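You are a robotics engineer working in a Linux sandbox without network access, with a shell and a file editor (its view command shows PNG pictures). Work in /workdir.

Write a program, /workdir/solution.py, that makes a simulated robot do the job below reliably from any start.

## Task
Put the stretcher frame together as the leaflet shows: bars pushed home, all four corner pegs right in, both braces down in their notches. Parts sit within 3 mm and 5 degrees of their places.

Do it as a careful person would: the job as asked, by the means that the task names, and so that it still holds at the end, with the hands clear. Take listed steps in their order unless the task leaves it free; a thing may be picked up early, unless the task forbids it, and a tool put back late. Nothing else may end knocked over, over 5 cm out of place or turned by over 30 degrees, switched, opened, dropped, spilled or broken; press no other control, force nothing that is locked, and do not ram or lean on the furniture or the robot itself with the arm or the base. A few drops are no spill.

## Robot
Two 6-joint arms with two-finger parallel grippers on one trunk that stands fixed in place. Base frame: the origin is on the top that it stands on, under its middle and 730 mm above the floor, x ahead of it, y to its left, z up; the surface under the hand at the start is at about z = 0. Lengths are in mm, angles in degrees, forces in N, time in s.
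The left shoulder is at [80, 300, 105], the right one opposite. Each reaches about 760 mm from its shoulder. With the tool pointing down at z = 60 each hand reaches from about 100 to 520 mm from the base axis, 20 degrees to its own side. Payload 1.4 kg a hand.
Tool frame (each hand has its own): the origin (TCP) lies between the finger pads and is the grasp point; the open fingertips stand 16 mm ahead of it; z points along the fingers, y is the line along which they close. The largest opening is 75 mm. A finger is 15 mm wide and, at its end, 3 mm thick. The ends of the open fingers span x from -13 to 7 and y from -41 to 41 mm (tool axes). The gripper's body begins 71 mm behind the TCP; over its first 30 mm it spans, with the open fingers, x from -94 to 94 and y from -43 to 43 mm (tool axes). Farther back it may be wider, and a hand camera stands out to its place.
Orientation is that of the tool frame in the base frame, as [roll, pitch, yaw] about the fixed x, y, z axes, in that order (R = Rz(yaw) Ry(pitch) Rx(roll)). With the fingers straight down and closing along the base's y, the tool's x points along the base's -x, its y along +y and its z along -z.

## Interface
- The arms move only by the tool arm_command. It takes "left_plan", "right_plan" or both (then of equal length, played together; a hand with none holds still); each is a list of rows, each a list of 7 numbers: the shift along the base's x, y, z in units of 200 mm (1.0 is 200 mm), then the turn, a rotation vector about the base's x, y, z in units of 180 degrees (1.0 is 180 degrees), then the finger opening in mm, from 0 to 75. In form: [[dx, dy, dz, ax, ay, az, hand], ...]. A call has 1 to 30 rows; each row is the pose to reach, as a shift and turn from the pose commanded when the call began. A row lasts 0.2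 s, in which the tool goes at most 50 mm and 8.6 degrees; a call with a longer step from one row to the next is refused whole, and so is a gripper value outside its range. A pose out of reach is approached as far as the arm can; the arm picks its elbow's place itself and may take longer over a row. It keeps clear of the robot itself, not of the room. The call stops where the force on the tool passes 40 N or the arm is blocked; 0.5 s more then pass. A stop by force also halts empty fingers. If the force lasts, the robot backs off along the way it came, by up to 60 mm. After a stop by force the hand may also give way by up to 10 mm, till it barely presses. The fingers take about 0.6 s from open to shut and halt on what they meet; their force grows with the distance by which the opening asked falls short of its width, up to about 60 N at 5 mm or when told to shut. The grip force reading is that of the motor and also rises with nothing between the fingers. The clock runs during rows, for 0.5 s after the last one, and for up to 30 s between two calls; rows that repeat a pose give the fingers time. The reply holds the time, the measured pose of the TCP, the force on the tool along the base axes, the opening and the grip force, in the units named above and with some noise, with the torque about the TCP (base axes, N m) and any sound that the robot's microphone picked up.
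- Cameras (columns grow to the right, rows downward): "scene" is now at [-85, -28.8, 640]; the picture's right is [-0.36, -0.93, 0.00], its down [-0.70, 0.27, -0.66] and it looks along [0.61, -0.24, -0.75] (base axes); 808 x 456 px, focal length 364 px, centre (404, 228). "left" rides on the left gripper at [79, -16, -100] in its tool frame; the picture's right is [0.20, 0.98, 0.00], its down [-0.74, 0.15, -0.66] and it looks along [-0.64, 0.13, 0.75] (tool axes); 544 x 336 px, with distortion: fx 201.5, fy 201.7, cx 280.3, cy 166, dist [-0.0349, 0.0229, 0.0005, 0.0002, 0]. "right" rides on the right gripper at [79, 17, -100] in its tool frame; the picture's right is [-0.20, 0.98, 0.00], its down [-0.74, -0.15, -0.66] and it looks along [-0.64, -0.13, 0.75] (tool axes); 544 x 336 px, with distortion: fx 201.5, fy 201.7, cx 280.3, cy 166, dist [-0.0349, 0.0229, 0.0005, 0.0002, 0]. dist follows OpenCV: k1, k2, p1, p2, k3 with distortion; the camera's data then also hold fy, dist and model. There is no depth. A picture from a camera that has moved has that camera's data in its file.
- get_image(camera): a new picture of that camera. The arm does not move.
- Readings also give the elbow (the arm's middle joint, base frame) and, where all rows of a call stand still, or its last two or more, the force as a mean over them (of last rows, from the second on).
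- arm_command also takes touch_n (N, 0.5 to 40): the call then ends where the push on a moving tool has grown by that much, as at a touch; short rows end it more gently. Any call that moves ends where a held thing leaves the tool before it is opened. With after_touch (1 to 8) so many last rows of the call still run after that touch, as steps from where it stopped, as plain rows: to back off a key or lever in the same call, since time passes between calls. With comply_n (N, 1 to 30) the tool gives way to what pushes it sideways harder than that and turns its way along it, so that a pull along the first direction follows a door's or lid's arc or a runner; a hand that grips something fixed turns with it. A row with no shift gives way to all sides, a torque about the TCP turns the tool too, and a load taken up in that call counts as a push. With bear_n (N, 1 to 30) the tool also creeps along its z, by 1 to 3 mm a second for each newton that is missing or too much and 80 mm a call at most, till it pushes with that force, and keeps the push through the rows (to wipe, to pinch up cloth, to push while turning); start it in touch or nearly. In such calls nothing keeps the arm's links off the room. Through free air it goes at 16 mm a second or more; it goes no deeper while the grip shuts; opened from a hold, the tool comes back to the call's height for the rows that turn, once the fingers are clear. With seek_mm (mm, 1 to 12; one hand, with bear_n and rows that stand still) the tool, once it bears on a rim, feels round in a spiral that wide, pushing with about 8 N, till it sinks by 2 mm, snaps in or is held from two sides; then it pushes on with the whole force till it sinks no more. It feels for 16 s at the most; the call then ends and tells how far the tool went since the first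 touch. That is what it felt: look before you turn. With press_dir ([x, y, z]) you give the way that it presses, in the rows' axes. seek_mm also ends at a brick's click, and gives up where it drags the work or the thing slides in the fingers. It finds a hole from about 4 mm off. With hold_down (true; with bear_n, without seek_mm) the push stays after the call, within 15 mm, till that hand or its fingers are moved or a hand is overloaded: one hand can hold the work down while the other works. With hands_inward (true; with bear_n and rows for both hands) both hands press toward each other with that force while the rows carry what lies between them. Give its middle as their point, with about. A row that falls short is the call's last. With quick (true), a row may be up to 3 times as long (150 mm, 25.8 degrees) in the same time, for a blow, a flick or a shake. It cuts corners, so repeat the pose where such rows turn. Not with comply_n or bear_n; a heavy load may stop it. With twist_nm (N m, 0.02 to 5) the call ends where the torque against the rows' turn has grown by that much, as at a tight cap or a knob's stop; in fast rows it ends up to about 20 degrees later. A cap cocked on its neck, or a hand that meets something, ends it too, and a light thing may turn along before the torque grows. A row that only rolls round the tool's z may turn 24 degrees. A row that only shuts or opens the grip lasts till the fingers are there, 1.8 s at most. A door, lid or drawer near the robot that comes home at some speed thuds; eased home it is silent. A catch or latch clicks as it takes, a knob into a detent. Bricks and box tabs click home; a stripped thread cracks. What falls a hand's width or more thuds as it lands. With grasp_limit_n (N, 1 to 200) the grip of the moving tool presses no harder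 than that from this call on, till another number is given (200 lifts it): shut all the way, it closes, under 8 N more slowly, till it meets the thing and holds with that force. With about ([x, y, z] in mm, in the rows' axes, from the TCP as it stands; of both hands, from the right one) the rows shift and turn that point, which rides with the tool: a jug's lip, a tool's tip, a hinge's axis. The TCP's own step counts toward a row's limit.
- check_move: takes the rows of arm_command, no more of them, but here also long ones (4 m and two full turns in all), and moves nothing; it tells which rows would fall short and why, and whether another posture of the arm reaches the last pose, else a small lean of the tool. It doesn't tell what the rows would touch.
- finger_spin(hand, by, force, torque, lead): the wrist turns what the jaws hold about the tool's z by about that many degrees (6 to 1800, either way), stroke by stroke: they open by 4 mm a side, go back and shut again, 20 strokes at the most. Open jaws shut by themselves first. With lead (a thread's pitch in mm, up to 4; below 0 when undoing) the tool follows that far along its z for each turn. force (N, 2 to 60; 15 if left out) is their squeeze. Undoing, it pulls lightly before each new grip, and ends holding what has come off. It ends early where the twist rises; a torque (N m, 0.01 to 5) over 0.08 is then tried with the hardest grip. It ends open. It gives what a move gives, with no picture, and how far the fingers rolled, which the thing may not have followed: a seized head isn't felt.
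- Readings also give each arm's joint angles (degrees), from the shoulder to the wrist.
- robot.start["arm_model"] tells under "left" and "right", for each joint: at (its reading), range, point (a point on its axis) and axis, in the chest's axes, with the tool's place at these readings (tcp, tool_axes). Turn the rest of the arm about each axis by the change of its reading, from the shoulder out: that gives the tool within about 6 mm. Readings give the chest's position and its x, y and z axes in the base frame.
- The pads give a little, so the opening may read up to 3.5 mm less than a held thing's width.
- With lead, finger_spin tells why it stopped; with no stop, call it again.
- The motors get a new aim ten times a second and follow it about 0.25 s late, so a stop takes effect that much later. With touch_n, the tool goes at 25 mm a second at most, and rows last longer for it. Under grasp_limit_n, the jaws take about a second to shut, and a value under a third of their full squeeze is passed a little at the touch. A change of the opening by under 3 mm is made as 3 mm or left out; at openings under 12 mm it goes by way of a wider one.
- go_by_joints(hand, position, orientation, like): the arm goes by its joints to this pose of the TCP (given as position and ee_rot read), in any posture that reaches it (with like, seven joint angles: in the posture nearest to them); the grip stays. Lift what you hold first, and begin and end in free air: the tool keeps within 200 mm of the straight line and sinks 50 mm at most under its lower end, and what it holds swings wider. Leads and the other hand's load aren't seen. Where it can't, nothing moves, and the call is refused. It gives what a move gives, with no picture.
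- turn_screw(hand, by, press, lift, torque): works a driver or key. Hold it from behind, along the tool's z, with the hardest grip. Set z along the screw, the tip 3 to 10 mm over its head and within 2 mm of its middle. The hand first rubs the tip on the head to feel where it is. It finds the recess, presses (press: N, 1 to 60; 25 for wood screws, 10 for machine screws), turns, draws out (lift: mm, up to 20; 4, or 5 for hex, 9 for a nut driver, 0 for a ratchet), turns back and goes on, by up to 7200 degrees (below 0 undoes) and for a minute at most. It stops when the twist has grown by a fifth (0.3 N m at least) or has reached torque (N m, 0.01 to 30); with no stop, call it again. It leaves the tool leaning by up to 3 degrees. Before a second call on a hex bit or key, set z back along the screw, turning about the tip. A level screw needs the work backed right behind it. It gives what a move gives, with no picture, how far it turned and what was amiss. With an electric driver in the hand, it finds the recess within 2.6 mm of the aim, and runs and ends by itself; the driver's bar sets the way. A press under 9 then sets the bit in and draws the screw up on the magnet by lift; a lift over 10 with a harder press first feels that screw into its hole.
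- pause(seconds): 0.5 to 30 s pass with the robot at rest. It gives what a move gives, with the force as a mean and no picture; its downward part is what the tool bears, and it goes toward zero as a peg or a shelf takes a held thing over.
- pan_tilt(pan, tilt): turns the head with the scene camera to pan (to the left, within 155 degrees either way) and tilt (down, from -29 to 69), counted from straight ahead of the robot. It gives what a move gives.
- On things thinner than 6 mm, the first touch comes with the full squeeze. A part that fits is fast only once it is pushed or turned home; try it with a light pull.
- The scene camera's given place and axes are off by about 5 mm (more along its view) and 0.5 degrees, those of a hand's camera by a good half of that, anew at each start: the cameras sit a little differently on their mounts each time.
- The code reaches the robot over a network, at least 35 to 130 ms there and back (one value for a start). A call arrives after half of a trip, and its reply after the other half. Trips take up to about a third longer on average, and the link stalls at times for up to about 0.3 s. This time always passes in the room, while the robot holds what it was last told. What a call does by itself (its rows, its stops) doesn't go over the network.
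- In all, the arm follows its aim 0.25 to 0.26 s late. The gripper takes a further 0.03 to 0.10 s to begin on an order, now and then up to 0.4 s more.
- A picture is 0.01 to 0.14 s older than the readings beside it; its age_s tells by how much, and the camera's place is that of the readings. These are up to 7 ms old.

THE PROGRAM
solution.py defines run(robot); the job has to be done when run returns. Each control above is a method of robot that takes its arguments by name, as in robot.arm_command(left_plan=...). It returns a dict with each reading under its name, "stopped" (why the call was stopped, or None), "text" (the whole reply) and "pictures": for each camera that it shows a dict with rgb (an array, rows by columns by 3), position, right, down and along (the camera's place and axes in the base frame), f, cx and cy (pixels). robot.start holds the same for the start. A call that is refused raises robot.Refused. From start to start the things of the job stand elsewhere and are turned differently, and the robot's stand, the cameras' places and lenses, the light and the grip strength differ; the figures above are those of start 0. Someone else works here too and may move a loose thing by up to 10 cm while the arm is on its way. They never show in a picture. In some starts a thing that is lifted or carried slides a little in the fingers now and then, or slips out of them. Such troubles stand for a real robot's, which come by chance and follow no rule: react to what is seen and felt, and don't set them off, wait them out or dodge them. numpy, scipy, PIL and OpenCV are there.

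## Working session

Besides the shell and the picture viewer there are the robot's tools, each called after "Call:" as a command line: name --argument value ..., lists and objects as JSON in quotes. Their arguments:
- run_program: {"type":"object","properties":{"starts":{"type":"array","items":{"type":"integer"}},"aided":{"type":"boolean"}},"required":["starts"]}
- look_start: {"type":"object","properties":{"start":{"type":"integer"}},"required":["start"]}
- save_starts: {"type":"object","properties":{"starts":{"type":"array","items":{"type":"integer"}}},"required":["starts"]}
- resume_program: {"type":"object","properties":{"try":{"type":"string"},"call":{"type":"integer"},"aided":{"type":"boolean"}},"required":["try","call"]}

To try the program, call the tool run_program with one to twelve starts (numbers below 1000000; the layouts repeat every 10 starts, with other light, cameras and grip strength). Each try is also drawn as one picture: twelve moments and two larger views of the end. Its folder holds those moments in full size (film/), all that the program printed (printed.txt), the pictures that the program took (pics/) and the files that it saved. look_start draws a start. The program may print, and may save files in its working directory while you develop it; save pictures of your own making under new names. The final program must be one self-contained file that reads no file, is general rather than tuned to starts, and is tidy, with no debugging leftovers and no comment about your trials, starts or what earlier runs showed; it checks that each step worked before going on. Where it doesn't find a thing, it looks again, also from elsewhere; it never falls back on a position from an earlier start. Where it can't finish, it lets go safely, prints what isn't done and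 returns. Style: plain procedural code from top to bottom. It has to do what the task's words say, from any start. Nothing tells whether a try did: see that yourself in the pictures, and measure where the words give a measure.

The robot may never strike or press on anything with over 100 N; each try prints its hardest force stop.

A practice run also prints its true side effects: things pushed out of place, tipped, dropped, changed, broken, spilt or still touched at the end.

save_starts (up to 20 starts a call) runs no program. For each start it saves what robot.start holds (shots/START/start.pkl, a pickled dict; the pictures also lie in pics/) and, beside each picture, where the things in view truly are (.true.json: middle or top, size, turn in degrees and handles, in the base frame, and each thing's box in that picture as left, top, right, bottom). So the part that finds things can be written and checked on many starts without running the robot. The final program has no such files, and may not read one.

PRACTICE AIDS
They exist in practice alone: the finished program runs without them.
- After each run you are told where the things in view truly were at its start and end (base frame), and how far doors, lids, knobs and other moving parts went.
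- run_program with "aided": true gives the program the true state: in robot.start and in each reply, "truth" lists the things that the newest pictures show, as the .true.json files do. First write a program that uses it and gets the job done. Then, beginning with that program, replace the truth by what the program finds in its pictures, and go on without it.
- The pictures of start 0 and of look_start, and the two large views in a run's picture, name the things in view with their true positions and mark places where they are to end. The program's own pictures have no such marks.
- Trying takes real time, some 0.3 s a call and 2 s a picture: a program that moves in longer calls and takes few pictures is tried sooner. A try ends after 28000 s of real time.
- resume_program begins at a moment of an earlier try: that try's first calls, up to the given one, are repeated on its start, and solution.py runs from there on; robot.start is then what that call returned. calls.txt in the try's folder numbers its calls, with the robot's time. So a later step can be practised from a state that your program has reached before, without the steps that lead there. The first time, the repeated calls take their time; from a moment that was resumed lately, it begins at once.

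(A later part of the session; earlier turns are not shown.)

```bash
cd /workdir && cat src/40_arm.py src/60_hand.py
```

```text
# ---------------------------------------------------------------- the arms
# "Read" poses are those of the motors; "true" poses are those that the hand's camera shows.

JOINTS = [0, 1, 3, 4, 5, 6]
BACKLASH = np.array([.15, 0, 0, 0, .14, .05])  # degrees either way, of the joints that gravity doesn't preload
MOST_LAG = np.array([2, 2.4, 2.8, 2, 2, 2])  # degrees by which friction alone may hold each joint back
FLEX = .04  # how far a link gives, as a share of its motor's lag
DOWN = np.diag([-1., 1, -1])


class Trouble(Exception):
    """A step went wrong."""


def read_pose(reply, hand):
    return pose(reply[hand + "_position"], Rotation.from_euler("xyz", reply[hand + "_ee_rot"], degrees=True).as_matrix())


def new_arm(robot, hand):
    start = robot.start
    model, chest = start["arm_model"][hand], np.round(start["chest position"]) * Z
    pick = lambda key: np.array(model[key], float)[JOINTS]
    arm = SimpleNamespace(robot=robot, hand=hand, load=None, grip=75., sightings=[], learned=None,
                          zero=pick("at"), limits=pick("range"), points=pick("point") + chest, axes=unit(pick("axis")),
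                          tool=pose(model["tcp"] + chest, Rotation.from_matrix(np.transpose(model["tool_axes"])).as_matrix()),
                          lag=np.outer((1, -1), (.45, .95, .95, .8, .75, .8)), way=np.zeros(6), taken_up=np.zeros(6),
                          mount=inverse(read_pose(start, hand)) @ camera_pose(start["pictures"][hand]))
    arm.aim = arm.motors = np.array(start[hand + "_joint angles"])[JOINTS]
    take_reading(arm, start)
    return arm


def links(arm, q):
    """The tool's pose at these joint angles, and each joint's place and axis."""
    R, t, points, axes = np.eye(3), np.zeros(3), np.zeros((6, 3)), np.zeros((6, 3))
    for i in range(6):
        points[i], axes[i] = R @ arm.points[i] + t, R @ arm.axes[i]
        R = R @ turn(arm.axes[i], q[i] - arm.zero[i])
        t = points[i] - R @ arm.points[i]
    return pose(t, R) @ arm.tool, points, axes


def forward(arm, q):
    """The tool's pose at these joint angles, and its motion (mm, degrees) per degree of each joint."""
    T, points, axes = links(arm, q)
    return T, np.vstack([np.radians(np.cross(axes, T[:3, 3] - points)).T, axes.T])


def joints_for(arm, goal, q):
    """The joint angles for a read pose, near q if that is given; None if the pose is beyond the arm's length."""
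    if q is None:
        bearing = np.degrees(np.arctan2(*(goal[:2, 3] - arm.points[0, :2])[::-1])) * arm.axes[0, 2]
        q = np.array([bearing, 25, 85, 60, 90, 0])
        q[5] = yaw_of(inverse(forward(arm, q)[0]) @ goal) * np.sign(arm.axes[5] @ arm.tool[:3, 2])
    scale = np.array([1, 1, 1, 4, 4, 4])
    for _ in range(25):
        T, J = forward(arm, q)
        miss, J = gap(goal, T) * scale, J * scale[:, None]
        if norm(miss) < .01:
            return q
        step = np.linalg.solve(J.T @ J + .001 * np.eye(6), J.T @ miss)
        q = q + step * min(1, 20 / np.abs(step).max())
    return None


def leeway(arm, q):
    """Degrees left to the nearest joint stop or to a stretched elbow."""
    return -1 if q is None else min((q - arm.limits[:, 0]).min(), (arm.limits[:, 1] - q).min(), q[2] - 22)


def take_reading(arm, reply):
    """Takes the joints' angles from a reply: the motors', less what backlash and flex have swallowed."""
    angles = np.array(reply[arm.hand + "_joint angles"])[JOINTS]
    motors = joints_for(arm, read_pose(reply, arm.hand), angles)
    motors = angles if motors is None else motors
    arm.taken_up, arm.motors = np.clip(arm.taken_up + motors - arm.motors, -BACKLASH, BACKLASH), motors
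    arm.q = motors - arm.taken_up - FLEX * np.clip(arm.aim - motors, -4, 4)
    arm.read = forward(arm, arm.q)[0]
    arm.opening, arm.force = reply[arm.hand + "_opening"], np.array(reply[arm.hand + "_ft_force"])


# The difference between true and read poses is learned from the pictures, as a Gaussian process over postures and time.

def error_terms(arm, q):
    T, J = forward(arm, q)
    base = np.eye(6)
    base[:3, 3:] = np.radians(np.cross(np.eye(3), T[:3, 3] - arm.points[0])).T
    return np.c_[J * 1.5, base * (6, 6, 3, 1, 1, 1), np.kron(np.eye(2), T[:3, :3]) * (1, 1, 1, .4, .4, .4)], J


def error_covariance(a, b):
    """a, b: (joint angles, count of the sighting, fixed terms, Jacobians), each an array over sightings."""
    apart = (((a[0][:, None] - b[0][None]) * (1, 1, 1, 1, 1, .4)) ** 2).sum(2)
    drift = .5 ** 2 * np.exp(-apart / 5000) + .14 ** 2 * np.exp(-np.sqrt(apart) / 20 - np.abs(a[1][:, None] - b[1][None]) / 2)
    rows = lambda terms: terms.reshape(6 * len(terms), -1)
    return rows(a[2]) @ rows(b[2]).T + np.kron(drift, np.ones((6, 6))) * (rows(a[3]) @ rows(b[3]).T)


def learn_error(arm, true, spread):
    count = arm.sightings[-1][1] + 1 if arm.sightings else 0
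    arm.sightings = arm.sightings[-69:] + [(arm.q, count, *error_terms(arm, arm.q), gap(true, arm.read), spread)]
    columns = [np.array(c) for c in zip(*arm.sightings)]
    covariance = error_covariance(columns, columns)
    for i, noise in enumerate(columns[5]):
        covariance[6 * i:6 * i + 6, 6 * i:6 * i + 6] += noise + spread_of(.1, .1, .1, .04, .04, .04)
    arm.learned = columns, np.linalg.solve(covariance, columns[4].ravel()), covariance


def error_at(arm, q):
    if arm.learned is None:
        return np.zeros(6)
    columns, weights, _ = arm.learned
    here = [np.array([c]) for c in (q, columns[1][-1], *error_terms(arm, q))]
    return error_covariance(here, columns) @ weights


def error_spread(arm):
    """How unsure the tool's true pose is before the next sighting."""
    here = [np.array([c]) for c in (arm.q, arm.sightings[-1][1] + 1 if arm.sightings else 0, *error_terms(arm, arm.q))]
    spread = error_covariance(here, here)
    if arm.learned is not None:
        link = error_covariance(here, arm.learned[0])
        spread = spread - link @ np.linalg.solve(arm.learned[2], link.T)
    return spread


def true_pose(arm):
    return nudged(arm.read, error_at(arm, arm.q))


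def joints_for_true(arm, goal, q=None):
    for _ in range(2):
        rough = joints_for(arm, goal, q) if q is None else q
        q = None if rough is None else joints_for(arm, nudged(goal, -error_at(arm, rough)), rough)
        if q is None:
            return None
    return q


def send(arm, aims, rest):
    """Plays these joint aims, one a row, and holds the last for `rest` rows more."""
    rows, last = [], arm.aim
    for aim in aims:
        aim = np.clip(aim, arm.limits[:, 0] + .3, arm.limits[:, 1] - .3)
        step = gap(forward(arm, aim)[0], forward(arm, last)[0])
        count = int(max(norm(step[:3]) / 42, norm(step[3:]) / 7.5)) + 1
        rows += list(np.linspace(last, aim, count + 1)[1:])
        last = aim
    rows += [last] * rest
    for first in range(0, len(rows), 30):
        origin = forward(arm, arm.aim)[0]
        plan = [[*(gap(forward(arm, q)[0], origin) / (200, 200, 200, 180, 180, 180)).tolist(), arm.grip]
                for q in rows[first:first + 30]]
        reply = arm.robot.arm_command(**{arm.hand + "_plan": plan})
        arm.aim = rows[first:first + 30][-1]
        take_reading(arm, reply)
        stopped = reply["stopped"] or ("out of reach" in reply["text"] and "the pose is out of reach")
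        if arm.load and arm.grip == 0 and arm.opening < 4:
            arm.load.pose = true_pose(arm) @ arm.in_hand
            arm.load.held, arm.load.lost, arm.load = False, True, None
            stopped = "what it held has slipped out"
        if stopped:
            arm.aim = arm.motors
            raise Trouble(f"the {arm.hand} arm stopped: {stopped}")


def friction(q):
    """The shoulder's friction grows with the weight that it bears."""
    return np.array([1, 1 + np.sin(np.radians(q[1])), 1, 1, 1, 1])


def lag_for(arm, way, q):
    return np.where(way == 0, arm.aim - arm.q, friction(q) * np.where(way > 0, arm.lag[0], arm.lag[1]))


def learn_lag(arm, way, miss):
    """Corrects the lag of the joints that have gone a way and ended so far short."""
    for j in np.flatnonzero((way != 0) & (np.abs(miss) < 1.5)):
        lag = arm.lag[int(way[j] < 0), j] + .25 * miss[j] / friction(arm.q)[j]
        arm.lag[int(way[j] < 0), j] = way[j] * np.clip(way[j] * lag, .25, 1.5)


def follow(arm, path, free):
    """Takes the joints along the path, aiming ahead of each by as much as its friction holds it back."""
    aims, turning_point, begin = [], arm.q.copy(), arm.q.copy()
    way = np.zeros(6)
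    for q in path:
        goes = np.abs(q - turning_point) > np.where((q - turning_point) * way > 0, 0, .06)
        way = np.where(goes, np.sign(q - turning_point), way)
        turning_point = np.where(goes, q, turning_point)
        aims.append(turning_point + lag_for(arm, way, q))
    last_leg = path[-1] - (path[-6] if len(path) > 5 else begin)
    send(arm, aims, 4)
    arm.way = np.where(way != 0, way, arm.way)
    if free:
        learn_lag(arm, way * (last_leg * way > .5), path[-1] - arm.q)


def trim(arm, goal, slack, point):
    """Works the joints through their friction till a point of the tool is where a true pose puts it, within `slack` each way.

    Tells whether they went freely."""
    q = joints_for_true(arm, goal, arm.q)
    if q is None:
        return True
    for _ in range(5):
        miss = gap(forward(arm, q)[0] @ pose(point), arm.read @ pose(point)) / slack
        if max(norm(miss[:3]), norm(miss[3:])) < 1:
            break
        J = forward(arm, arm.q)[1]
        J[:3] += np.radians(np.cross(J[3:].T, arm.read[:3, :3] @ point)).T
        J /= np.array(slack)[:, None]
        best, step = np.inf, None
        for chosen in range(1, 64):
            used = (chosen >> np.arange(6)) & 1
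            trial = np.linalg.solve((J * used).T @ (J * used) + .05 * np.eye(6), (J * used).T @ miss)
            unsure = np.array([.08, .11, .13, .08, .06, .08]) * friction(arm.q) * used * np.where(trial * arm.way > 0, 1, 1.6)
            cost = ((miss - J @ trial) ** 2).sum() + ((J * unsure) ** 2).sum()
            if cost < best:
                best, step = cost, trial
        way = np.sign(step) * (np.abs(step) > .01)
        onward = arm.aim + step + np.abs(way) * (way * BACKLASH - arm.taken_up)
        turns, wanted = way * (way * arm.way <= 0), arm.q + step
        aim = np.where(turns == 0, onward, wanted + .85 * lag_for(arm, way, arm.q))
        arm.way = np.where(way != 0, way, arm.way)
        send(arm, [(arm.aim + aim) / 2, aim], 3)
        learn_lag(arm, turns * ((arm.q - wanted) * turns > .2), wanted - arm.q)
        if (np.abs(arm.aim - arm.q) > MOST_LAG * friction(arm.q)).any():
            return False
    return True


def relax(arm):
    """Stops pressing."""
    send(arm, [arm.motors], 1)
    arm.way = np.zeros(6)


def straight_path(arm, q, end, pace):
    """Joint angles that take the tool straight from those given to a read pose, `pace` mm a row; None if the arm can't."""
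    begin, least = forward(arm, q)[0], min(leeway(arm, q), 0)
    step, path = gap(end, begin), []
    for share in np.linspace(0, 1, int(max(norm(step[:3]), 4 * norm(step[3:])) / pace) + 2)[1:]:
        q = joints_for(arm, nudged(begin, share * step), q)
        if q is None or leeway(arm, q) < least - .5:
            return None
        path.append(q)
    return path


def glide(arm, goal, pace, free=True):
    """Takes the tool to a true pose, in a straight line if it can."""
    end = joints_for_true(arm, goal)
    if leeway(arm, end) < 0:
        raise Trouble(f"the arm can't reach {goal[:3, 3].round()}")
    path = straight_path(arm, arm.q, forward(arm, end)[0], pace)
    if path is None:
        path = list(np.linspace(arm.q, end, int(6 * np.abs(end - arm.q).max() / pace) + 2)[1:])
    follow(arm, path, free)


def set_grip(arm, opening):
    if opening != arm.grip:
        arm.grip = float(opening)
        send(arm, [], 5)


def take_up_aim(arm):
    """Brings the arm's commanded pose, which no reading tells, to a known one just above where the tool is."""
    for mm in (6, 2, 0):
        T = lifted(arm.read, mm)
        q = joints_for(arm, T, arm.q)
        if leeway(arm, q) > 0:
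            angles = Rotation.from_matrix(T[:3, :3]).as_euler("xyz", degrees=True)
            reply = arm.robot.go_by_joints(hand=arm.hand, position=T[:3, 3].tolist(), orientation=angles.tolist())
            arm.aim = q
            take_reading(arm, reply)
            return


# ---------------------------------------------------------------- taking, setting down and pushing

ROUGH, FINE = (1.5, 1.5, 1.2, 1, 1, 1), (.7, .7, .7, .5, .5, .3)
CLEAR = BOARD_TOP + 48  # what is this high passes over everything
GRASP_ROOM, FINGER_ROOM = 11, 8  # how far each finger stands off a part that it is to take, and off one that it has let go
NEAREST = 185  # nearer to the arm's foot, the hand would meet the robot
HALF_TURN = pose(rotation=turn(Z, 180))
ELBOW_BENDS = (48, 36, 0)  # the straighter the elbow, the less finely the arm moves


def grasp_pose(along, tilt, tips):
    """The tool on a part, its camera toward the part's -x, leaning by `tilt`, the fingertips `tips` over the part's underside."""
    R = turn(Y, -tilt) @ DOWN
    tip = FINGER[3:5] @ R.T
    return pose((along - tip[:, 0].mean(), 0, tips - tip[:, 2].min()), R)


def bearing_of(arm, place):
    return np.degrees(np.arctan2(*(place - arm.points[0])[1::-1]))


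def reach_to(arm, *poses, bend=0):
    """The least leeway that the joints have in these true poses, with the elbow bent by so much at least."""
    least = np.inf
    for T in poses:
        q = joints_for_true(arm, T)
        least = min(least, leeway(arm, q) if q is None or q[2] > bend else -1)
        if least < 0:
            break
    return least


def can_carry(arm, pick, place, lift, bend):
    """Whether the tool reaches both poses and can cross from one to the other, `lift` higher, in a straight line."""
    over = lifted(pick, lift), lifted(place, lift)
    if reach_to(arm, pick, place, bend=bend) < 1.5 or reach_to(arm, *over) < 1.5:
        return False
    return straight_path(arm, joints_for_true(arm, over[0]), forward(arm, joints_for_true(arm, over[1]))[0], 60) is not None


def high_over(arm, tool):
    """The tool's pose lifted till it and its load pass over everything, or as far as the arm can."""
    points = place_of(tool, FINGER[3:5])
    if arm.load:
        points = np.vstack([points, place_of(tool @ arm.in_hand, SHAPES[arm.load.kind].edges[:, :3])])
    lifts = np.linspace(max(CLEAR - points[:, 2].min(), 0), 0, 17)
    return lifted(tool, next((mm for mm in lifts if reach_to(arm, lifted(tool, mm)) > 1), 0))


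def rise(work):
    here = true_pose(work.arm)
    high = high_over(work.arm, here)
    if high[2, 3] > here[2, 3] + 4:
        glide(work.arm, high, 4 if work.arm.load else 8)


def travel(work, goal, opening=None):
    """Rises, crosses over everything and stops over the goal."""
    rise(work)
    if opening is not None:
        work.arm.grip = float(opening)
    glide(work.arm, high_over(work.arm, goal), 25)


def look_from(work, place):
    """Brings the open hand to where its camera shows this place between the fingers."""
    arm = work.arm
    for tilt in range(0, 46, 5):
        tool = flat_pose(*place, bearing_of(arm, place)) @ grasp_pose(-25, tilt, 45)
        if reach_to(arm, tool) > 3:
            break
    rise(work)
    arm.grip = 75.
    glide(arm, tool, 25)


def servo(work, aim, needed, slack, point=(0, 0, 0)):
    """Brings the tool to the pose that `aim` gives for the parts as last seen; looks and corrects till it is within the slack.

    A hand that catches on something is lifted off it, lined up there, and then kept a little higher."""
    arm, higher = work.arm, 0
    goal = lambda: lifted(aim(), higher)
    for attempt in range(7):
        if norm(gap(goal(), true_pose(arm))[:3]) > 3:
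            glide(arm, goal(), 6)
        if not trim(arm, goal(), slack, point):
            DEBUG_NOTE("caught", gap(goal(), true_pose(arm)), arm.aim - arm.q)
            relax(arm)
            glide(arm, lifted(true_pose(arm), 3), 3, False)
            trim(arm, lifted(aim(), gap(true_pose(arm), aim())[2]), slack, point)
            higher = min(higher + 1.2, 2.4)
        look(work, *needed)
        miss = gap(goal() @ pose(point), true_pose(arm) @ pose(point)) / slack
        if max(norm(miss[:3]), norm(miss[3:])) < 1.3 or attempt > 2 and norm(miss[:3] * slack[:3]) < 3:
            return
    raise Trouble("the hand doesn't get to where it should")


def approach(work, aim, needed, opening, over, slack):
    """Brings the hand down to the pose that `aim` gives, with a stop `over` mm above it, watching the needed parts on the way."""
    travel(work, aim(), opening)
    look(work, *needed)
    servo(work, lambda: lifted(aim(), over), needed, ROUGH)
    glide(work.arm, lifted(aim(), over / 2), 5)
    look(work, *needed)
    servo(work, aim, needed, slack)


def width_of(part, grasp):
    return np.ptp(place_of(inverse(grasp), SHAPES[part.kind].edges[:, :3])[:, 1])


def pick_up(work, part, grasp):
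    arm, width, height = work.arm, width_of(part, grasp), SIZES[part.kind][2]
    needed = [part.seat[0], part] if part.seat else [part]
    approach(work, lambda: part.pose @ grasp, needed, width + 2 * GRASP_ROOM, height + 3, FINE if part.kind == "peg" else ROUGH)
    in_hand = inverse(true_pose(arm)) @ part.pose
    in_hand[1, 3] = inverse(grasp)[1, 3]  # the fingers centre what they shut on
    set_grip(arm, 0)
    if abs(arm.opening + 1.5 - width) > 4:
        grasped = arm.opening
        set_grip(arm, width + 2 * GRASP_ROOM)
        part.lost = True
        raise Trouble(f"the fingers shut to {grasped} mm, not on the {part.kind}")
    arm.load, part.held, part.seat, arm.in_hand = part, True, None, in_hand
    arm.play = spread_of(.3, .5, .3, .5, 1, .1) if part.kind == "peg" else spread_of(.4, .6, .1, .03, .3, .5)
    look(work)


def sink(work, mm):
    """Lowers the hand slowly and straight from where it is."""
    glide(work.arm, lifted(true_pose(work.arm), -mm), 1.5, False)


def ease(arm, poses):
    """Takes the tool through these true poses, one a row, in touch with the work."""
    path = [arm.q]
    for T in poses:
        path.append(joints_for_true(arm, T, path[-1]))
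        if path[-1] is None:
            raise Trouble("the arm is at the end of its reach")
    follow(arm, path[1:], False)


def wriggle(arm, goal, pivot, twist):
    """Takes the tool slowly to a true pose, twisting about the upright through a point of it."""
    begin, poses, rows = true_pose(arm), [], 24
    for k in range(1, rows + 1):
        centre, fade = nudged(begin, gap(goal, begin) * min(1, 1.4 * k / rows)), min(1, k / 2, (rows - k) / 3)
        poses.append(nudged(centre, np.r_[0, 0, 0, fade * twist * np.sin(k * np.pi / 6) * Z], place_of(centre, pivot)))
    ease(arm, poses)


def work_in(arm, goal, pivot, twist):
    """Twists what the hand holds down into its seat, in strokes so short that it never presses hard; gives how high it stays."""
    above, stalls = lambda: true_pose(arm)[2, 3] - goal[2, 3], 0
    while stalls < 2 and (before := above()) > .3:
        wriggle(arm, lifted(goal, max(before - 5, -1.5) - 5 * stalls * (before < 7)), pivot, twist)
        stalls = 0 if before - above() > .8 else stalls + 1
        DEBUG_STROKE(above(), arm.force)
    return above()


def let_go(work):
    """Stops pressing and opens the fingers off what they hold, which is taken to stand where it is."""
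    arm, part = work.arm, work.arm.load
    relax(arm)
    part.pose = true_pose(arm) @ arm.in_hand
    arm.load, part.held = None, False
    set_grip(arm, round(arm.opening + 1.5) + 2 * FINGER_ROOM)


def overlap(part, other, margin=0):
    """Whether the parts come within the margin of each other, seen from above."""
    length, width, _ = SIZES[other.kind]
    return covers(part, ground_grid(other.pose, length / 2 - 1, width / 2 - 1, 5), margin).any()


def others_than(work, part):
    return [other for other in work.parts[1:] if other is not part and not other.lost]


def fingers_fit(work, part, start, grasp):
    """Whether the open fingers find room for this grasp on the part at `start`."""
    outline = np.linspace(FINGER[1:-1], FINGER[2:], 9).reshape(-1, 3)
    opening = width_of(part, grasp) + 2 * GRASP_ROOM + 4
    points = place_of(start @ grasp, np.vstack([finger_points(outline, side, opening) for side in (-1, 1)]))
    return (floor_under(others_than(work, part), points) < points[:, 2]).all()


def plan_carry(work, part, start, goal, best, lift):
    """A grasp on the part at `start`, near `best` along it, and the way round in which it can then go to the goal; or None."""
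    arm = work.arm
    if part.held:
        ways = [way for way in (np.eye(4), HALF_TURN) if reach_to(arm, goal @ way @ inverse(arm.in_hand)) > 0]
        return (None, max(ways, key=lambda way: (goal @ way)[:3, 0] @ start[:3, 0])) if ways else None
    end = min(SIZES[part.kind][0] / 2 - 35, 115) - 15 * (part.kind == "short bar")
    alongs = [s * a for a in np.linspace(26, end, 5) for s in (-1, 1)] + [best]
    options = sorted((abs(along - best) + 1.5 * abs(tilt) + 40 * rank, along, tilt, bend)
                     for along in alongs for tilt in range(-20, 41, 10) for rank, bend in enumerate(ELBOW_BENDS))
    for _, along, tilt, bend in options:
        for flip in (np.eye(4), HALF_TURN):
            grasp = flip @ grasp_pose(along, tilt, 2.5 if "brace" in part.kind else 4)
            for way in (flip, flip @ HALF_TURN) if fingers_fit(work, part, start, grasp) else ():
                if can_carry(arm, start @ grasp, goal @ way @ grasp, lift, bend):
                    return grasp, way
    return None


def draw_along(work, part, stroke):
    """Draws a part over the board with the fingertips on its middle; they slip, so it follows only part of the way."""
    arm, top = work.arm, floor_under([part], part.pose[None, :3, 3])[0] - part.pose[2, 3]
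    touches = [flip @ grasp_pose(0, tilt, top) for tilt in range(0, 41, 10) for flip in (np.eye(4), HALF_TURN)]
    reached = lambda tool: reach_to(arm, lifted(tool, 15), tool, pose(stroke) @ tool) > 2
    touch = next((T for T in touches if reached(part.pose @ T)), None)
    if touch is None:
        raise Trouble(f"the {part.kind} is out of reach")
    approach(work, lambda: lifted(part.pose @ touch, 2), [part], SIZES[part.kind][1] - 14, 12, ROUGH)
    sink(work, 9)
    glide(arm, pose(stroke) @ lifted(part.pose @ touch, -7), 2, False)
    part.pose = pose(stroke / 2) @ part.pose
    lay_flat(part)
    unsettle([part], 6, 2)
    rise(work)
    look(work, part)


def way_out(work, part, fits):
    """The shortest shift that takes a part clear of the others to a pose that `fits`, with as much room again beyond it."""
    for shift in sorted(ground_grid(flat_pose(0, 0, 0, yaw_of(part.pose)), 45, 30, 15).reshape(-1, 3), key=norm)[1:]:
        poses = [pose(share * shift) @ part.pose for share in (1, 2)]
        if not any(overlap(replace(part, pose=T), other) for T in poses for other in others_than(work, part)) and fits(poses[0]):
            return shift
    raise Trouble(f"the hand can't get at the {part.kind}")


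def take(work, part, goal, best, lift):
    """Takes the part, unless it is in the hand; gives the way round in which it is to go to the goal."""
    plan_from = lambda start: plan_carry(work, part, start, goal, best, lift)
    for strokes in range(5):
        if plan := plan_from(part.pose):
            if not part.held:
                pick_up(work, part, plan[0])
            return plan[1]
        if not part.held and strokes < 4:
            draw_along(work, part, 2 * way_out(work, part, plan_from))
    raise Trouble(f"the hand can't take the {part.kind} to its place")


def bring(work, aim, needed):
    """Lifts the part in the hand and carries it over the pose that `aim` gives."""
    rise(work)
    look(work)
    travel(work, aim(0))
    look(work, *needed)


def lower(work, goal, needed):
    """Brings the part in the hand down to the pose that `goal` gives, and lets go of it."""
    arm, part = work.arm, work.arm.load
    aim = lambda mm: lifted(goal(), mm) @ inverse(arm.in_hand)
    bring(work, aim, needed)
    servo(work, lambda: aim(24), needed, ROUGH)
    servo(work, lambda: aim(3), needed, FINE, arm.in_hand[:3, 3])
    sink(work, part.pose[2, 3] - goal()[2, 3] + .5)
    let_go(work)


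def push_pose(tilt, tips, face):
    """The tool with the fingers' fronts against the plane x = 0, of a face this high, to push toward -x."""
    tool = grasp_pose(0, tilt, tips)
    front = place_of(tool, np.linspace(FINGER[2], FINGER[1], 60))
    return pose((-front[front[:, 2] <= face, 0].min(), 0, 0)) @ tool


def push(work, part, contact, distance, opening=70, tips=4, room=5):
    """Slides a part by so far with the fingers' fronts; `contact` gives the pose on its face whose -x is the way to go."""
    arm = work.arm
    for _, tilt, bend in sorted((tilt + 7 * rank, tilt, bend) for tilt in range(0, 41, 5) for rank, bend in enumerate(ELBOW_BENDS)):
        tool = push_pose(tilt, tips, BAR_TOP)
        aim = lambda mm: contact() @ pose((-mm, 0, 0)) @ tool
        if reach_to(arm, lifted(aim(-room), BAR_TOP + 12 - tips), aim(-room), aim(distance), bend=bend) > 1.5:
            break
    else:
        raise Trouble(f"the hand can't get behind the {part.kind}")
    approach(work, lambda: aim(-room), [part], opening, BAR_TOP + 3 - tips, (.8, .8, 1, .7, .7, .2))
    end, back, way = aim(distance), aim(distance - room), -contact()[:3, 0]
    glide(arm, end, 2.5, False)
    glide(arm, back, 3, False)
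    part.pose = pose(max(distance - 2, 0) * way) @ part.pose
    rise(work)
```

```bash
cd /workdir && cat src/70_job.py
```

```text
# ---------------------------------------------------------------- the frame as it stands
# The frame's axes are those of the first long bar: x along it, y toward the second one.

PEG_SOCKETS = (-75, -25, 25, 75)
TENON = 36  # how far a bar slides to get home


def home_of(work, part):
    return work.first.pose @ part.home


def off_from(part, goal):
    """The part's pose in the goal's frame; it is the same end for end, so the nearer way round is taken."""
    if part.pose[:3, 0] @ goal[:3, 0] < 0:
        part.pose = part.pose @ HALF_TURN
    return inverse(goal) @ part.pose


def off_home(work, part):
    return off_from(part, home_of(work, part))


def at_home(work, part, slack):
    """Whether the part is in its place to within the slack along each of the frame's axes."""
    off = part.home @ off_home(work, part) - part.home
    return not part.lost and not part.held and (np.abs(off[:3, 3]) < slack).all() and np.abs(off[:3, :3]).max() < np.radians(3)


def mouth_of(part, x):
    return place_of(part.pose, (x, 0, SIZES[part.kind][2]))


def peg_in(work, part, x):
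    """The peg that stands in this hole of the part, or None."""
    return next((peg for peg in work.pegs if peg.seat and peg.seat[0] is part and peg.seat[1][0, 3] == x), None)


def pegged(work, bar, side):
    """Whether the corner of this long and this short bar has its peg right in."""
    peg = peg_in(work, bar, side.home[0, 3])
    return peg is not None and peg.seat[1][2, 3] == BAR_TOP


def joined(work, bar):
    slack = (12 if bar is work.second else 8, 4, 2.5)
    return any(bar in corner and pegged(work, *corner) for corner in work.corners) or at_home(work, bar, slack)


def holes_of(bar, side):
    """The places of a corner's hole in the long bar and of that in the short bar's tenon, both at the height of the bars' top."""
    return mouth_of(bar, side.home[0, 3]), mouth_of(side, bar.home[1, 3] - SHORT_HOLE)


def joint_gap(work, bar, side):
    """How far the tenon is out of the slot sideways, and how far its shoulder stands off."""
    top, tenon = holes_of(bar, side)
    return (tenon - top) @ work.first.pose[:3, :2] * np.sign((side.home[0, 3], SHORT_HOLE - bar.home[1, 3]))


def look_over(work, *needed):
    """Looks at the frame from two places above it."""
    for x in sorted((-50, 50), key=lambda x: norm(place_of(work.first.pose, (x, 0, 0)) - work.arm.read[:3, 3])):
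        rise(work)
        work.arm.grip = 12.
        glide(work.arm, work.first.pose @ flat_pose(x, 45, 105, 90) @ pose(rotation=DOWN), 25)
        look(work, work.first, *needed)
    DEBUG_FRAME(work)


def look_along(work, *needed):
    """Looks along the line of the short bars' notches, between the open fingers."""
    arm = work.arm
    rise(work)
    arm.grip = 75.
    posts = [work.first.pose @ flat_pose(0, SHORT_HOLE, 95, yaw) @ pose((-80, -arm.mount[1, 3], 0), DOWN) for yaw in (0, 180)]
    glide(arm, max(posts, key=lambda post: reach_to(arm, post)), 25)
    look(work, *needed)
    DEBUG_FRAME(work)


# ---------------------------------------------------------------- the bars

def hangs_on(work, part, other):
    """Whether a bar is joined, at least part of the way, to one that comes before it."""
    pair = (other, part) in work.corners[:2] or (part, other) in work.corners[2:]
    on_board = not any(bar.held or bar.lost or bar.pose[2, 3] > BOARD_TOP + 3 for bar in (part, other))
    return pair and on_board and overlap(part, other)


def carry(work, part, goal, needed, best=-26):
    """Takes a bar or brace to the pose on the board that `goal` gives; joints are drawn apart before it is lifted."""
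    for other in work.bars:
        if hangs_on(work, other, part):
            put_aside(work, other)
    tenons_in = any(hangs_on(work, part, other) for other in work.bars)
    way = take(work, part, goal(), best, 30)
    if tenons_in:
        glide(work.arm, pose((TENON + 4) * work.first.pose[:3, 1]) @ true_pose(work.arm), 3, False)
    lower(work, lambda: goal() @ way, needed)
    lay_flat(part)
    rise(work)
    look(work, *needed, part)


def put_aside(work, part):
    """Lays a bar or brace across the board beside the frame, where there is room."""
    spots = [work.board.pose @ flat_pose(s * x, 0, BOARD_TOP, 90) for x in range(220, 411, 10) for s in (-1, 1)]
    others = others_than(work, part)
    for margin in (30, 20, 8):
        for spot in sorted(spots, key=lambda spot: norm(spot[:3, 3] - part.pose[:3, 3])):
            free = not any(overlap(replace(part, pose=spot), other, margin) for other in others)
            if free and plan_carry(work, part, part.pose, spot, -26, 30):
                return carry(work, part, lambda: spot, [])
    raise Trouble(f"there is no room to put the {part.kind} aside")


def make_room(work, part, *places):
    """Puts aside what lies loose where the part has to go."""
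    for other in work.bars + work.braces:
        if other is not part and not joined(work, other) and any(overlap(replace(part, pose=place), other, 20) for place in places):
            if part.held:
                put_aside(work, part)
            put_aside(work, other)


def first_bar_spot(work):
    """Along the board's near edge, near enough for the arm to reach the second long bar's place."""
    foot = place_of(inverse(work.board.pose), work.arm.points[0])
    return work.board.pose @ flat_pose(0, np.clip(foot[1] - 215, 125, 154), BOARD_TOP, 180)


def first_bar_laid(work):
    off = off_from(work.first, first_bar_spot(work))
    in_place = abs(off[0, 3]) < 25 and abs(off[1, 3]) < 12 and abs(off[2, 3]) < 2 and abs(yaw_of(off)) < 5
    return not work.first.held and (in_place or any(hangs_on(work, side, work.first) for side in work.sides))


def lay_first_bar(work):
    make_room(work, work.first, first_bar_spot(work))
    carry(work, work.first, lambda: first_bar_spot(work), [])


def push_side(work, bar, along, way, distance, opening):
    """Pushes a short bar toward the frame's middle (way 1) or away from it (-1)."""
    side = -way * np.sign(bar.home[0, 3])
    square = lambda: pose(place_of(bar.pose, (along, side * BAR_HALF, 0)), home_of(work, bar)[:3, :3] @ turn(Z, side * 90))
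    push(work, bar, square, distance, opening)
    unsettle(work.bars + work.braces, 1.5, .7)


def fit_short_bar(work, bar):
    """Lays the bar before its slot and slides it home by its notch; its far end is left a little wide, for the second long bar."""
    side = -np.sign(bar.home[0, 3])
    before_slot = lambda: home_of(work, bar) @ flat_pose(TENON + 6, side * 1.8, 0, side * .3)
    make_room(work, bar, home_of(work, bar), before_slot())
    for _ in range(6):
        off = off_home(work, bar)
        near, far = side * place_of(off, [(-SHORT_HOLE, 0, 0), (SHORT_HOLE, 0, 0)])[:, 1]
        lined_up = -.8 < near < 6 and abs(far - near) < 6 and -2 < off[0, 3] < TENON + 20 and abs(off[2, 3]) < 2
        if bar.held or not lined_up:
            carry(work, bar, before_slot, [work.first], -68)
            continue
        if off[0, 3] > 1.5:
            square = lambda: pose(place_of(bar.pose, (-NOTCH_HALF, 0, 0)), home_of(work, bar)[:3, :3] @ turn(Z, side * .3))
            push(work, bar, square, off[0, 3] + 2, 20, NOTCH_FLOOR + 3, 2.8)
            unsettle([work.first, bar], 1.5, .6)
        elif far < .5:
            push_side(work, bar, 55, -1, 3 - far, 20)
        elif near + far > 5:
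            push_side(work, bar, -30 if near > far else 30, 1, (near + far) / 2 - 1, 40)
        else:
            return
        look_over(work, bar)
    raise Trouble("a short bar doesn't go home in the first long bar")


def push_second_bar(work, distance):
    bar = work.second
    square = lambda: pose(place_of(bar.pose, (0, BAR_HALF, 0)), work.first.pose[:3, :3] @ turn(Z, 90))
    push(work, bar, square, distance)
    unsettle(work.bars + work.braces, 1.5, .5)


def fit_second_bar(work):
    """Lays the bar before both tenons and slides it onto them."""
    bar = work.second
    middle = lambda: np.mean([place_of(inverse(work.first.pose) @ side.pose, (SHORT_HOLE, 0, 0))[0] for side in work.sides])
    before_tenons = lambda: home_of(work, bar) @ pose((middle(), TENON + 5, 0))
    make_room(work, bar, home_of(work, bar), before_tenons())
    for _ in range(7):
        off, wide = off_home(work, bar), [joint_gap(work, bar, side)[0] for side in work.sides]
        lined_up = abs(off[0, 3] - middle()) < 4 and abs(yaw_of(off)) < 3 and -3 < off[1, 3] < TENON + 20 and abs(off[2, 3]) < 2
        DEBUG_NOTE("second", xyy(off), "wide", np.array(wide))
        if bar.held or not lined_up:
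            carry(work, bar, before_tenons, work.sides)
            continue
        if off[1, 3] < 2:
            return
        if min(wide) < -1.2 and off[1, 3] > TENON - 6:
            push_side(work, work.sides[np.argmin(wide)], 55, -1, 2 - min(wide), 20)
        else:
            push_second_bar(work, off[1, 3] + 4)
        look_over(work, bar)
    raise Trouble("the second long bar doesn't go home")


def true_up(work, most_skew=1.2):
    """Pushes the bars together where a joint gapes, and the frame square."""
    look_over(work)
    for _ in range(5):
        wide, drawn = np.reshape([joint_gap(work, *corner) for corner in work.corners], (2, 2, 2)).T
        skew = off_home(work, work.second)[0, 3]
        DEBUG_NOTE("gaps", wide.ravel(), drawn.ravel(), round(skew, 1))
        if wide.max() > 1.2:
            near, far = wide[wide.max(1).argmax()]
            push_side(work, work.sides[wide.max(1).argmax()], np.clip(20 * (far - near), -30, 30), 1, max(near, far) + 2.5, 60)
        elif abs(skew) > most_skew:
            push_side(work, work.sides[int(skew > 0)], 58, 1, .8 * abs(skew) + 3, 20)
        elif drawn.max() > 1.2 or drawn.sum(1).max() > 1.5:
            push_second_bar(work, drawn.sum(1).max() + 4)
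        else:
            return
        look_over(work)


# ---------------------------------------------------------------- the pegs

def upright(arm, place):
    """The tool's pose that holds the peg in it upright at this place, the hand facing away from the arm's foot."""
    tool = inverse(arm.in_hand)
    return flat_pose(*place, bearing_of(arm, place) - np.degrees(np.arctan2(-tool[0, 1], tool[1, 1]))) @ tool


def take_peg(work, peg, hole):
    arm = work.arm
    for bend in ELBOW_BENDS:
        for tilt in range(15, 47, 3):
            at = lambda place: flat_pose(*place, bearing_of(arm, place)) @ grasp_pose(2, tilt, 2)
            if can_carry(arm, at(peg.pose[:3, 3]), at(hole), 36, bend):
                DEBUG_NOTE("peg tilt", tilt, bend)
                return pick_up(work, peg, inverse(peg.pose) @ at(peg.pose[:3, 3]))
    raise Trouble("a peg is out of reach")


def seat_peg(peg, part, x, proud):
    peg.seat = (part, pose((x, 0, SIZES[part.kind][2] + proud * (proud > 1.5))))


def proudness(arm, peg, part, x):
    """How far the peg's head stands off the part, by where the line of sight through it passes the hole's axis."""
    eye, head = place_of(inverse(part.pose), [(true_pose(arm) @ arm.mount)[:3, 3], place_of(peg.pose, HEAD_TOP / 2 * Z)])
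    ray = head - eye
    return eye[2] + ray[2] * ((x, 0) - eye[:2]) @ ray[:2] / norm(ray[:2]) ** 2 - SIZES[part.kind][2] - HEAD_TOP / 2


def spot_peg(work, peg, part, x, guesses):
    """Tells whether the peg shows in this hole of the part, about as proud as one of the guesses."""
    last = peg.pose
    for proud in guesses:
        seat_peg(peg, part, x, proud)
        with suppress(Trouble):
            look(work, peg)
            DEBUG_NOTE("proud", round(proudness(work.arm, peg, part, x), 1), peg.seen)
            seat_peg(peg, part, x, proudness(work.arm, peg, part, x))
            return True
    peg.pose, peg.seat, peg.lost = last, None, True
    return False


def stand_peg(work, part, x, aside=lambda: 0):
    """Twists the peg in the hand into a hole of the part; `aside` gives how far the hole's depth lies off its mouth."""
    arm, peg = work.arm, work.arm.load
    mouth = lambda: mouth_of(part, x)
    outward = turn(Z, bearing_of(arm, mouth()))[:, 0]
    aim = lambda mm, beyond=0: upright(arm, mouth() + mm * Z + beyond * outward - PEG_TIP)
    tip = lambda: place_of(true_pose(arm) @ arm.in_hand, PEG_TIP) - mouth()
    entered = lambda: norm(tip()[:2]) < 9 and tip()[2] < -4.5
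    bring(work, aim, [part])
    for beyond in (0, 0, 3.5, -3.5, 7, -7):  # the camera judges distance least well
        if not entered():
            glide(arm, aim(5, beyond), 4)
            look(work, part)
            servo(work, lambda: aim(2.5, beyond), [part], (.6, .6, 1.2, 2, 2, 3), place_of(arm.in_hand, PEG_TIP))
            DEBUG_NOTE("hover", tip())
            sink(work, tip()[2] + 4.5)
            DEBUG_STROKE(tip()[2] + 19.3, arm.force)
        proud = work_in(arm, upright(arm, mouth() + aside() / 2), place_of(arm.in_hand, PEG_TIP), 9)
        DEBUG_NOTE("peg")
        if proud > 8:
            look(work, part)
        if entered():
            break
    else:
        raise Trouble("a peg doesn't find its hole")
    let_go(work)
    seat_peg(peg, part, x, proud)
    unsettle(work.bars, 1, .4)
    rise(work)
    if not spot_peg(work, peg, part, x, (proud, 0, 10)):
        raise Trouble("a peg doesn't stand in its hole")


def fit_peg(work, bar, side):
    true_up(work, 3)
    spare = [peg for peg in work.pegs if peg.seat and peg.seat[0] is work.holder]
    peg = peg_in(work, bar, side.home[0, 3]) or min(spare, key=lambda peg: norm(peg.pose[:3, 3] - work.arm.points[0]), default=None)
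    if peg is None:
        raise Trouble("a peg is nowhere to be seen")
    take_peg(work, peg, holes_of(bar, side)[0])
    stand_peg(work, bar, side.home[0, 3], lambda: np.diff(holes_of(bar, side), axis=0)[0])


# ---------------------------------------------------------------- a peg that has fallen

ON_ITS_SIDE = pose((-HEAD_TOP / 2, 0, HEAD_RADIUS), turn(Y, 90))  # with its head on the origin and its tip toward -x
ON_ITS_HEAD = pose(HEAD_TOP * Z, turn(Y, 180))
SLANT = inverse(ON_ITS_SIDE) @ grasp_pose(.5, -36, 1.5)  # the grasp on a lying peg from which the hand can stand it up


def spot_fallen_peg(work, peg, head):
    """Tells whether the peg lies, or stands on its head, with its head about here."""
    arm, known = work.arm, [part for part in work.parts if not part.lost]
    look_from(work, head)
    look(work)
    view = hand_view(arm, arm.robot.get_image(camera=arm.hand)["pictures"][arm.hand], true_pose(arm))
    poses = [flat_pose(0, 0, 0, yaw) @ ON_ITS_SIDE for yaw in range(0, 360, 20)] + [ON_ITS_HEAD]
    guesses = [Part("peg", pose(head - HEAD_RADIUS * Z) @ T, lying(4, 12)) for T in poses]
    scores = [tally([view], known, [guess], True)[0] for guess in guesses]
    DEBUG_NOTE("found spot", head, np.array(scores))
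    if max(scores) > 2:
        peg.pose, peg.spread, peg.lost = guesses[np.argmax(scores)].pose, lying(2, 5), False
    return not peg.lost


def find_peg(work, peg):
    """Looks for a lost peg in the holes that should be free, and then over the board."""
    holes = [(bar, side.home[0, 3]) for bar, side in work.corners] + [(work.holder, x) for x in PEG_SOCKETS]
    for hole in sorted(holes, key=lambda hole: norm(mouth_of(*hole) - peg.pose[:3, 3])):
        if not peg_in(work, *hole):
            look_from(work, mouth_of(*hole))
            if spot_peg(work, peg, *hole, (0, 10)):
                return
    for attempt in range(1, 4):
        for head in dark_spots(*survey(work, attempt), peg.pose[:3, 3]):
            if norm((head - work.arm.points[0])[:2]) > NEAREST and spot_fallen_peg(work, peg, head):
                return


def peg_beds(work):
    """Two poses for a lying peg inside the frame, in which the hand has room to take it at a slant."""
    return [work.first.pose @ flat_pose(0, SHORT_HOLE, 0, yaw) @ pose((-40, 0, 0)) @ ON_ITS_SIDE for yaw in (0, 180)]


def take_lying_peg(work, peg):
    """Takes it from above, across its head or end to end."""
    for tilt in range(0, 41, 10):
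        for middle, yaw in ((0, 0), (0, 180), (PEG_TIP[2] / 2, 90), (PEG_TIP[2] / 2, -90)):
            grasp = inverse(ON_ITS_SIDE) @ flat_pose(middle, 0, 0, yaw) @ grasp_pose(0, tilt, 1.5)
            reached = reach_to(work.arm, peg.pose @ grasp, lifted(peg.pose @ grasp, 25)) > 3
            bedded = max(reach_to(work.arm, bed @ grasp) for bed in peg_beds(work)) > 3
            if reached and bedded and fingers_fit(work, peg, peg.pose, grasp):
                return pick_up(work, peg, grasp)
    raise Trouble("the hand can't get at a peg that has fallen")


def regrasp_peg(work, peg):
    """Lays down the peg that lies across the fingers, and takes it again at a slant."""
    bed = max(peg_beds(work), key=lambda bed: reach_to(work.arm, bed @ inverse(work.arm.in_hand), bed @ SLANT))
    lower(work, lambda: bed, [])
    peg.spread = lying(3, 8)
    rise(work)
    look(work, peg)
    pick_up(work, peg, SLANT)


def put_peg_back(work):
    """Stands the peg that is in the hand in the holder."""
    arm = work.arm
    if arm.in_hand[:3, 2] @ grasp_pose(0, 32, 0)[2, :3] < .87:
        regrasp_peg(work, arm.load)
    free = [x for x in PEG_SOCKETS if not peg_in(work, work.holder, x)]
    stand_peg(work, work.holder, max(free, key=lambda x: reach_to(arm, upright(arm, mouth_of(work.holder, x)), bend=36)))


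def retrieve_peg(work, peg):
    """Brings a fallen peg back to the holder; one that stands on its head is tipped over first."""
    if peg.pose[2, 2] < -.8:
        shank = lambda: flat_pose(*place_of(peg.pose, -10 * Z), bearing_of(work.arm, peg.pose[:3, 3])) @ pose(3.5 * X)
        push(work, peg, shank, 20, 0)
        peg.lost = True
        find_peg(work, peg)
    if peg.lost or abs(peg.pose[2, 2]) > .8:
        raise Trouble("a peg that has fallen can't be taken as it is")
    take_lying_peg(work, peg)
    put_peg_back(work)


# ---------------------------------------------------------------- the braces
# A brace goes in rolled, so that its low edge finds the notches and then pushes them into line with it.
# Each step of the short one's strokes gives: mm along, mm toward the low side, height of the low edge, roll, and the rows it lasts.

HOVER = (0, -4, 13, 9, 0)
ENTER = [HOVER, (0, -4, 4, 9, 7), (-3, -1, 3.5, 9, 4), (3, 2, 3, 9, 5), (-3, 5, 2.5, 9, 5), (3, 6, 1.5, 8, 5), (0, 4, 1, 7, 4)]
SEAT = [(0, 2, 1, 4, 0), (1.5, 1.5, -2, 1, 5), (-1.5, 0, -3.5, 0, 5), (0, 0, -3.5, 0, 3)]
LAP_LEAD = 7  # the long brace enters this far off lengthwise, so that its full depth pushes the short brace's lap into line


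def brace_goal(work, brace):
    """Where a brace has to go: on the line between its two notches, with its lap where the other brace crosses."""
    short = brace.kind == "short brace"
    a, b = (bar.pose[:3, 3] for bar in ((work.first, work.second) if short else work.sides))
    line = flat_pose(*(a + b)[:2] / 2, BOARD_TOP + BRACE_SEAT, np.degrees(np.arctan2(b[1] - a[1], b[0] - a[0])))
    crossing = place_of(inverse(line), [part.pose[:3, 3] for part in (work.sides if short else work.braces[:1])]).mean(0)
    return line @ pose((crossing[0], 0, 0))


def brace_miss(work, brace):
    """How far each end of a brace is off its place: along, across and up."""
    ends = np.outer((-1, 1), (SIZES[brace.kind][0] / 2 - 18, 0, 0))
    return place_of(off_from(replace(brace), brace_goal(work, brace)), ends) - ends


def brace_down(work, brace):
    return not brace.held and not brace.lost and (np.abs(brace_miss(work, brace)) < (3.5, 2.2, 2.5)).all()


def check_brace(work, brace, height):
    """Looks how a brace lies that was left about so high over its seat."""
    unsettle(work.bars + work.braces, 2, .6)
    lay_flat(brace, BOARD_TOP + BRACE_SEAT + height)
    brace.spread = spread_about(brace.pose, spread_of(1.5, 1.5, 3, 1, 1.2, .4), brace)
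    look_over(work, brace)
    DEBUG_NOTE("front", brace_miss(work, brace).ravel(), 'lap', brace_miss(work, work.braces[0])[0, 0].round(2))
    if brace_miss(work, brace)[:, 2].max() < 4:
        look_along(work, brace)
        DEBUG_NOTE("side", brace_miss(work, brace).ravel(), 'lap', brace_miss(work, work.braces[0])[0, 0].round(2))
    if brace_down(work, brace):
        lay_flat(brace, BOARD_TOP + BRACE_SEAT)


def drag_frame(work, shift):
    for part in work.bars + [brace for brace in work.braces if brace_down(work, brace)]:
        part.pose = pose(shift * (1, 1, 0)) @ part.pose


def rolled(goal, side, along, across, height, roll, *_):
    """A brace's pose that is so far off its goal, and rolled about its lower edge on this side."""
    edge = pose((0, side * BRACE_HALF, 0))
    return goal @ pose((along, side * across, height)) @ edge @ pose(rotation=turn(X, -side * roll)) @ inverse(edge)


def sink_short_brace(work, brace, way, side):
    """One try at bringing the brace in the hand down into its notches."""
    arm = work.arm
    hover = lambda mm: lifted(rolled(brace_goal(work, brace) @ way, side, *HOVER), mm) @ inverse(arm.in_hand)
    bring(work, hover, [])
    glide(arm, hover(3), 4)
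    look(work)
    servo(work, lambda: hover(0), [], (1.3, 1.3, 1.5, 1, .6, .45), arm.in_hand[:3, 3])
    goal = brace_goal(work, brace) @ way
    for steps in (ENTER, SEAT):
        rows = np.vstack([np.linspace(a, b, b[-1] + 1)[1:] for a, b in zip(steps, steps[1:])])
        ease(arm, [rolled(goal, side, *row) @ inverse(arm.in_hand) for row in rows])
    drag_frame(work, (true_pose(arm) @ arm.in_hand - goal)[:3, 3])
    unsettle(work.bars, 2.5, .7)
    look(work)
    DEBUG_NOTE(brace.kind, brace_miss(work, brace).ravel(), 'frame moved', xyy(inverse(goal) @ brace_goal(work, brace) @ way))
    return brace_miss(work, brace)[:, 2].mean() < 3


def fit_short_brace(work, brace):
    arm = work.arm
    if not brace.held:
        true_up(work, 1.8)
        if overlap(work.braces[1], replace(brace, pose=home_of(work, brace))):
            put_aside(work, work.braces[1])
    way = take(work, brace, brace_goal(work, brace), -45, 40)
    hover = lambda side: rolled(brace_goal(work, brace) @ way, side, *HOVER) @ inverse(arm.in_hand)
    for side in 2 * sorted((-1, 1), key=lambda side: reach_to(arm, hover(side), bend=40) < 2):
        if reach_to(arm, hover(side)) > 1 and sink_short_brace(work, brace, way, side):
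            let_go(work)
            return check_brace(work, brace, 0)
    put_aside(work, brace)
    raise Trouble("the short brace doesn't go down")


def tip_in(work, brace, favoured):
    """Lays the long brace just beside its notches, so that one edge tips into them, and sweeps the rest in with one finger.

    It is laid to the side to which the short brace's lap is off, or else to the favoured one."""
    arm = work.arm
    way = take(work, brace, brace_goal(work, brace), -32, 40)
    lap = (inverse(brace_goal(work, brace)) @ work.braces[0].pose)[1, 3]
    aside = np.sign(lap + .3 * favoured) * (4.5 + .6 * abs(lap))
    lead = LAP_LEAD * np.sign((way @ inverse(arm.in_hand))[0, 3])
    DEBUG_NOTE("lap", round(lap, 2), "aside", round(aside, 1), "hand", round(inverse(arm.in_hand)[0, 3]))
    lower(work, lambda: brace_goal(work, brace) @ pose((lead, aside, BAR_TOP - BRACE_SEAT)) @ way, [])
    here, across = true_pose(arm), -np.sign(aside) * brace_goal(work, brace)[:3, 1]
    glide(arm, pose((FINGER_ROOM + abs(aside) + 5.5) * across - 3 * Z) @ here, 2.5, False)
    swept = (true_pose(arm) - here)[:3, 3] @ across - FINGER_ROOM
    glide(arm, pose(FINGER_ROOM * across - 3 * Z) @ here, 3, False)
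    brace.pose = pose(swept * across) @ brace.pose
    drag_frame(work, max(swept - abs(aside), 0) * across)
    check_brace(work, brace, LAP_FLOOR)


def slide_onto_lap(work, brace):
    """Pushes the long brace's jutting end in, till its lap drops over the short brace."""
    along = off_from(brace, brace_goal(work, brace))[0, 3]
    end = lambda: flat_pose(*place_of(brace.pose, (np.sign(along) * SIZES[brace.kind][0] / 2, 0, 0))[:2], BOARD_TOP,
                            yaw_of(brace_goal(work, brace)) + 180 * (along < 0))
    push(work, brace, end, abs(along) + 3.5, 8, NOTCH_FLOOR + 4)
    check_brace(work, brace, 2)


def fit_long_brace(work, brace):
    if not brace.held:
        true_up(work, 1.8)
    for attempt in range(7):
        along, across, up = brace_miss(work, brace).T
        if brace_down(work, brace):
            return
        if not brace.held and 2.5 < abs(along[0]) < 16 and np.abs(across).max() < 2.5 and up.mean() < 6.5:
            slide_onto_lap(work, brace)
        else:
            tip_in(work, brace, attempt and (-1) ** attempt * attempt)
```

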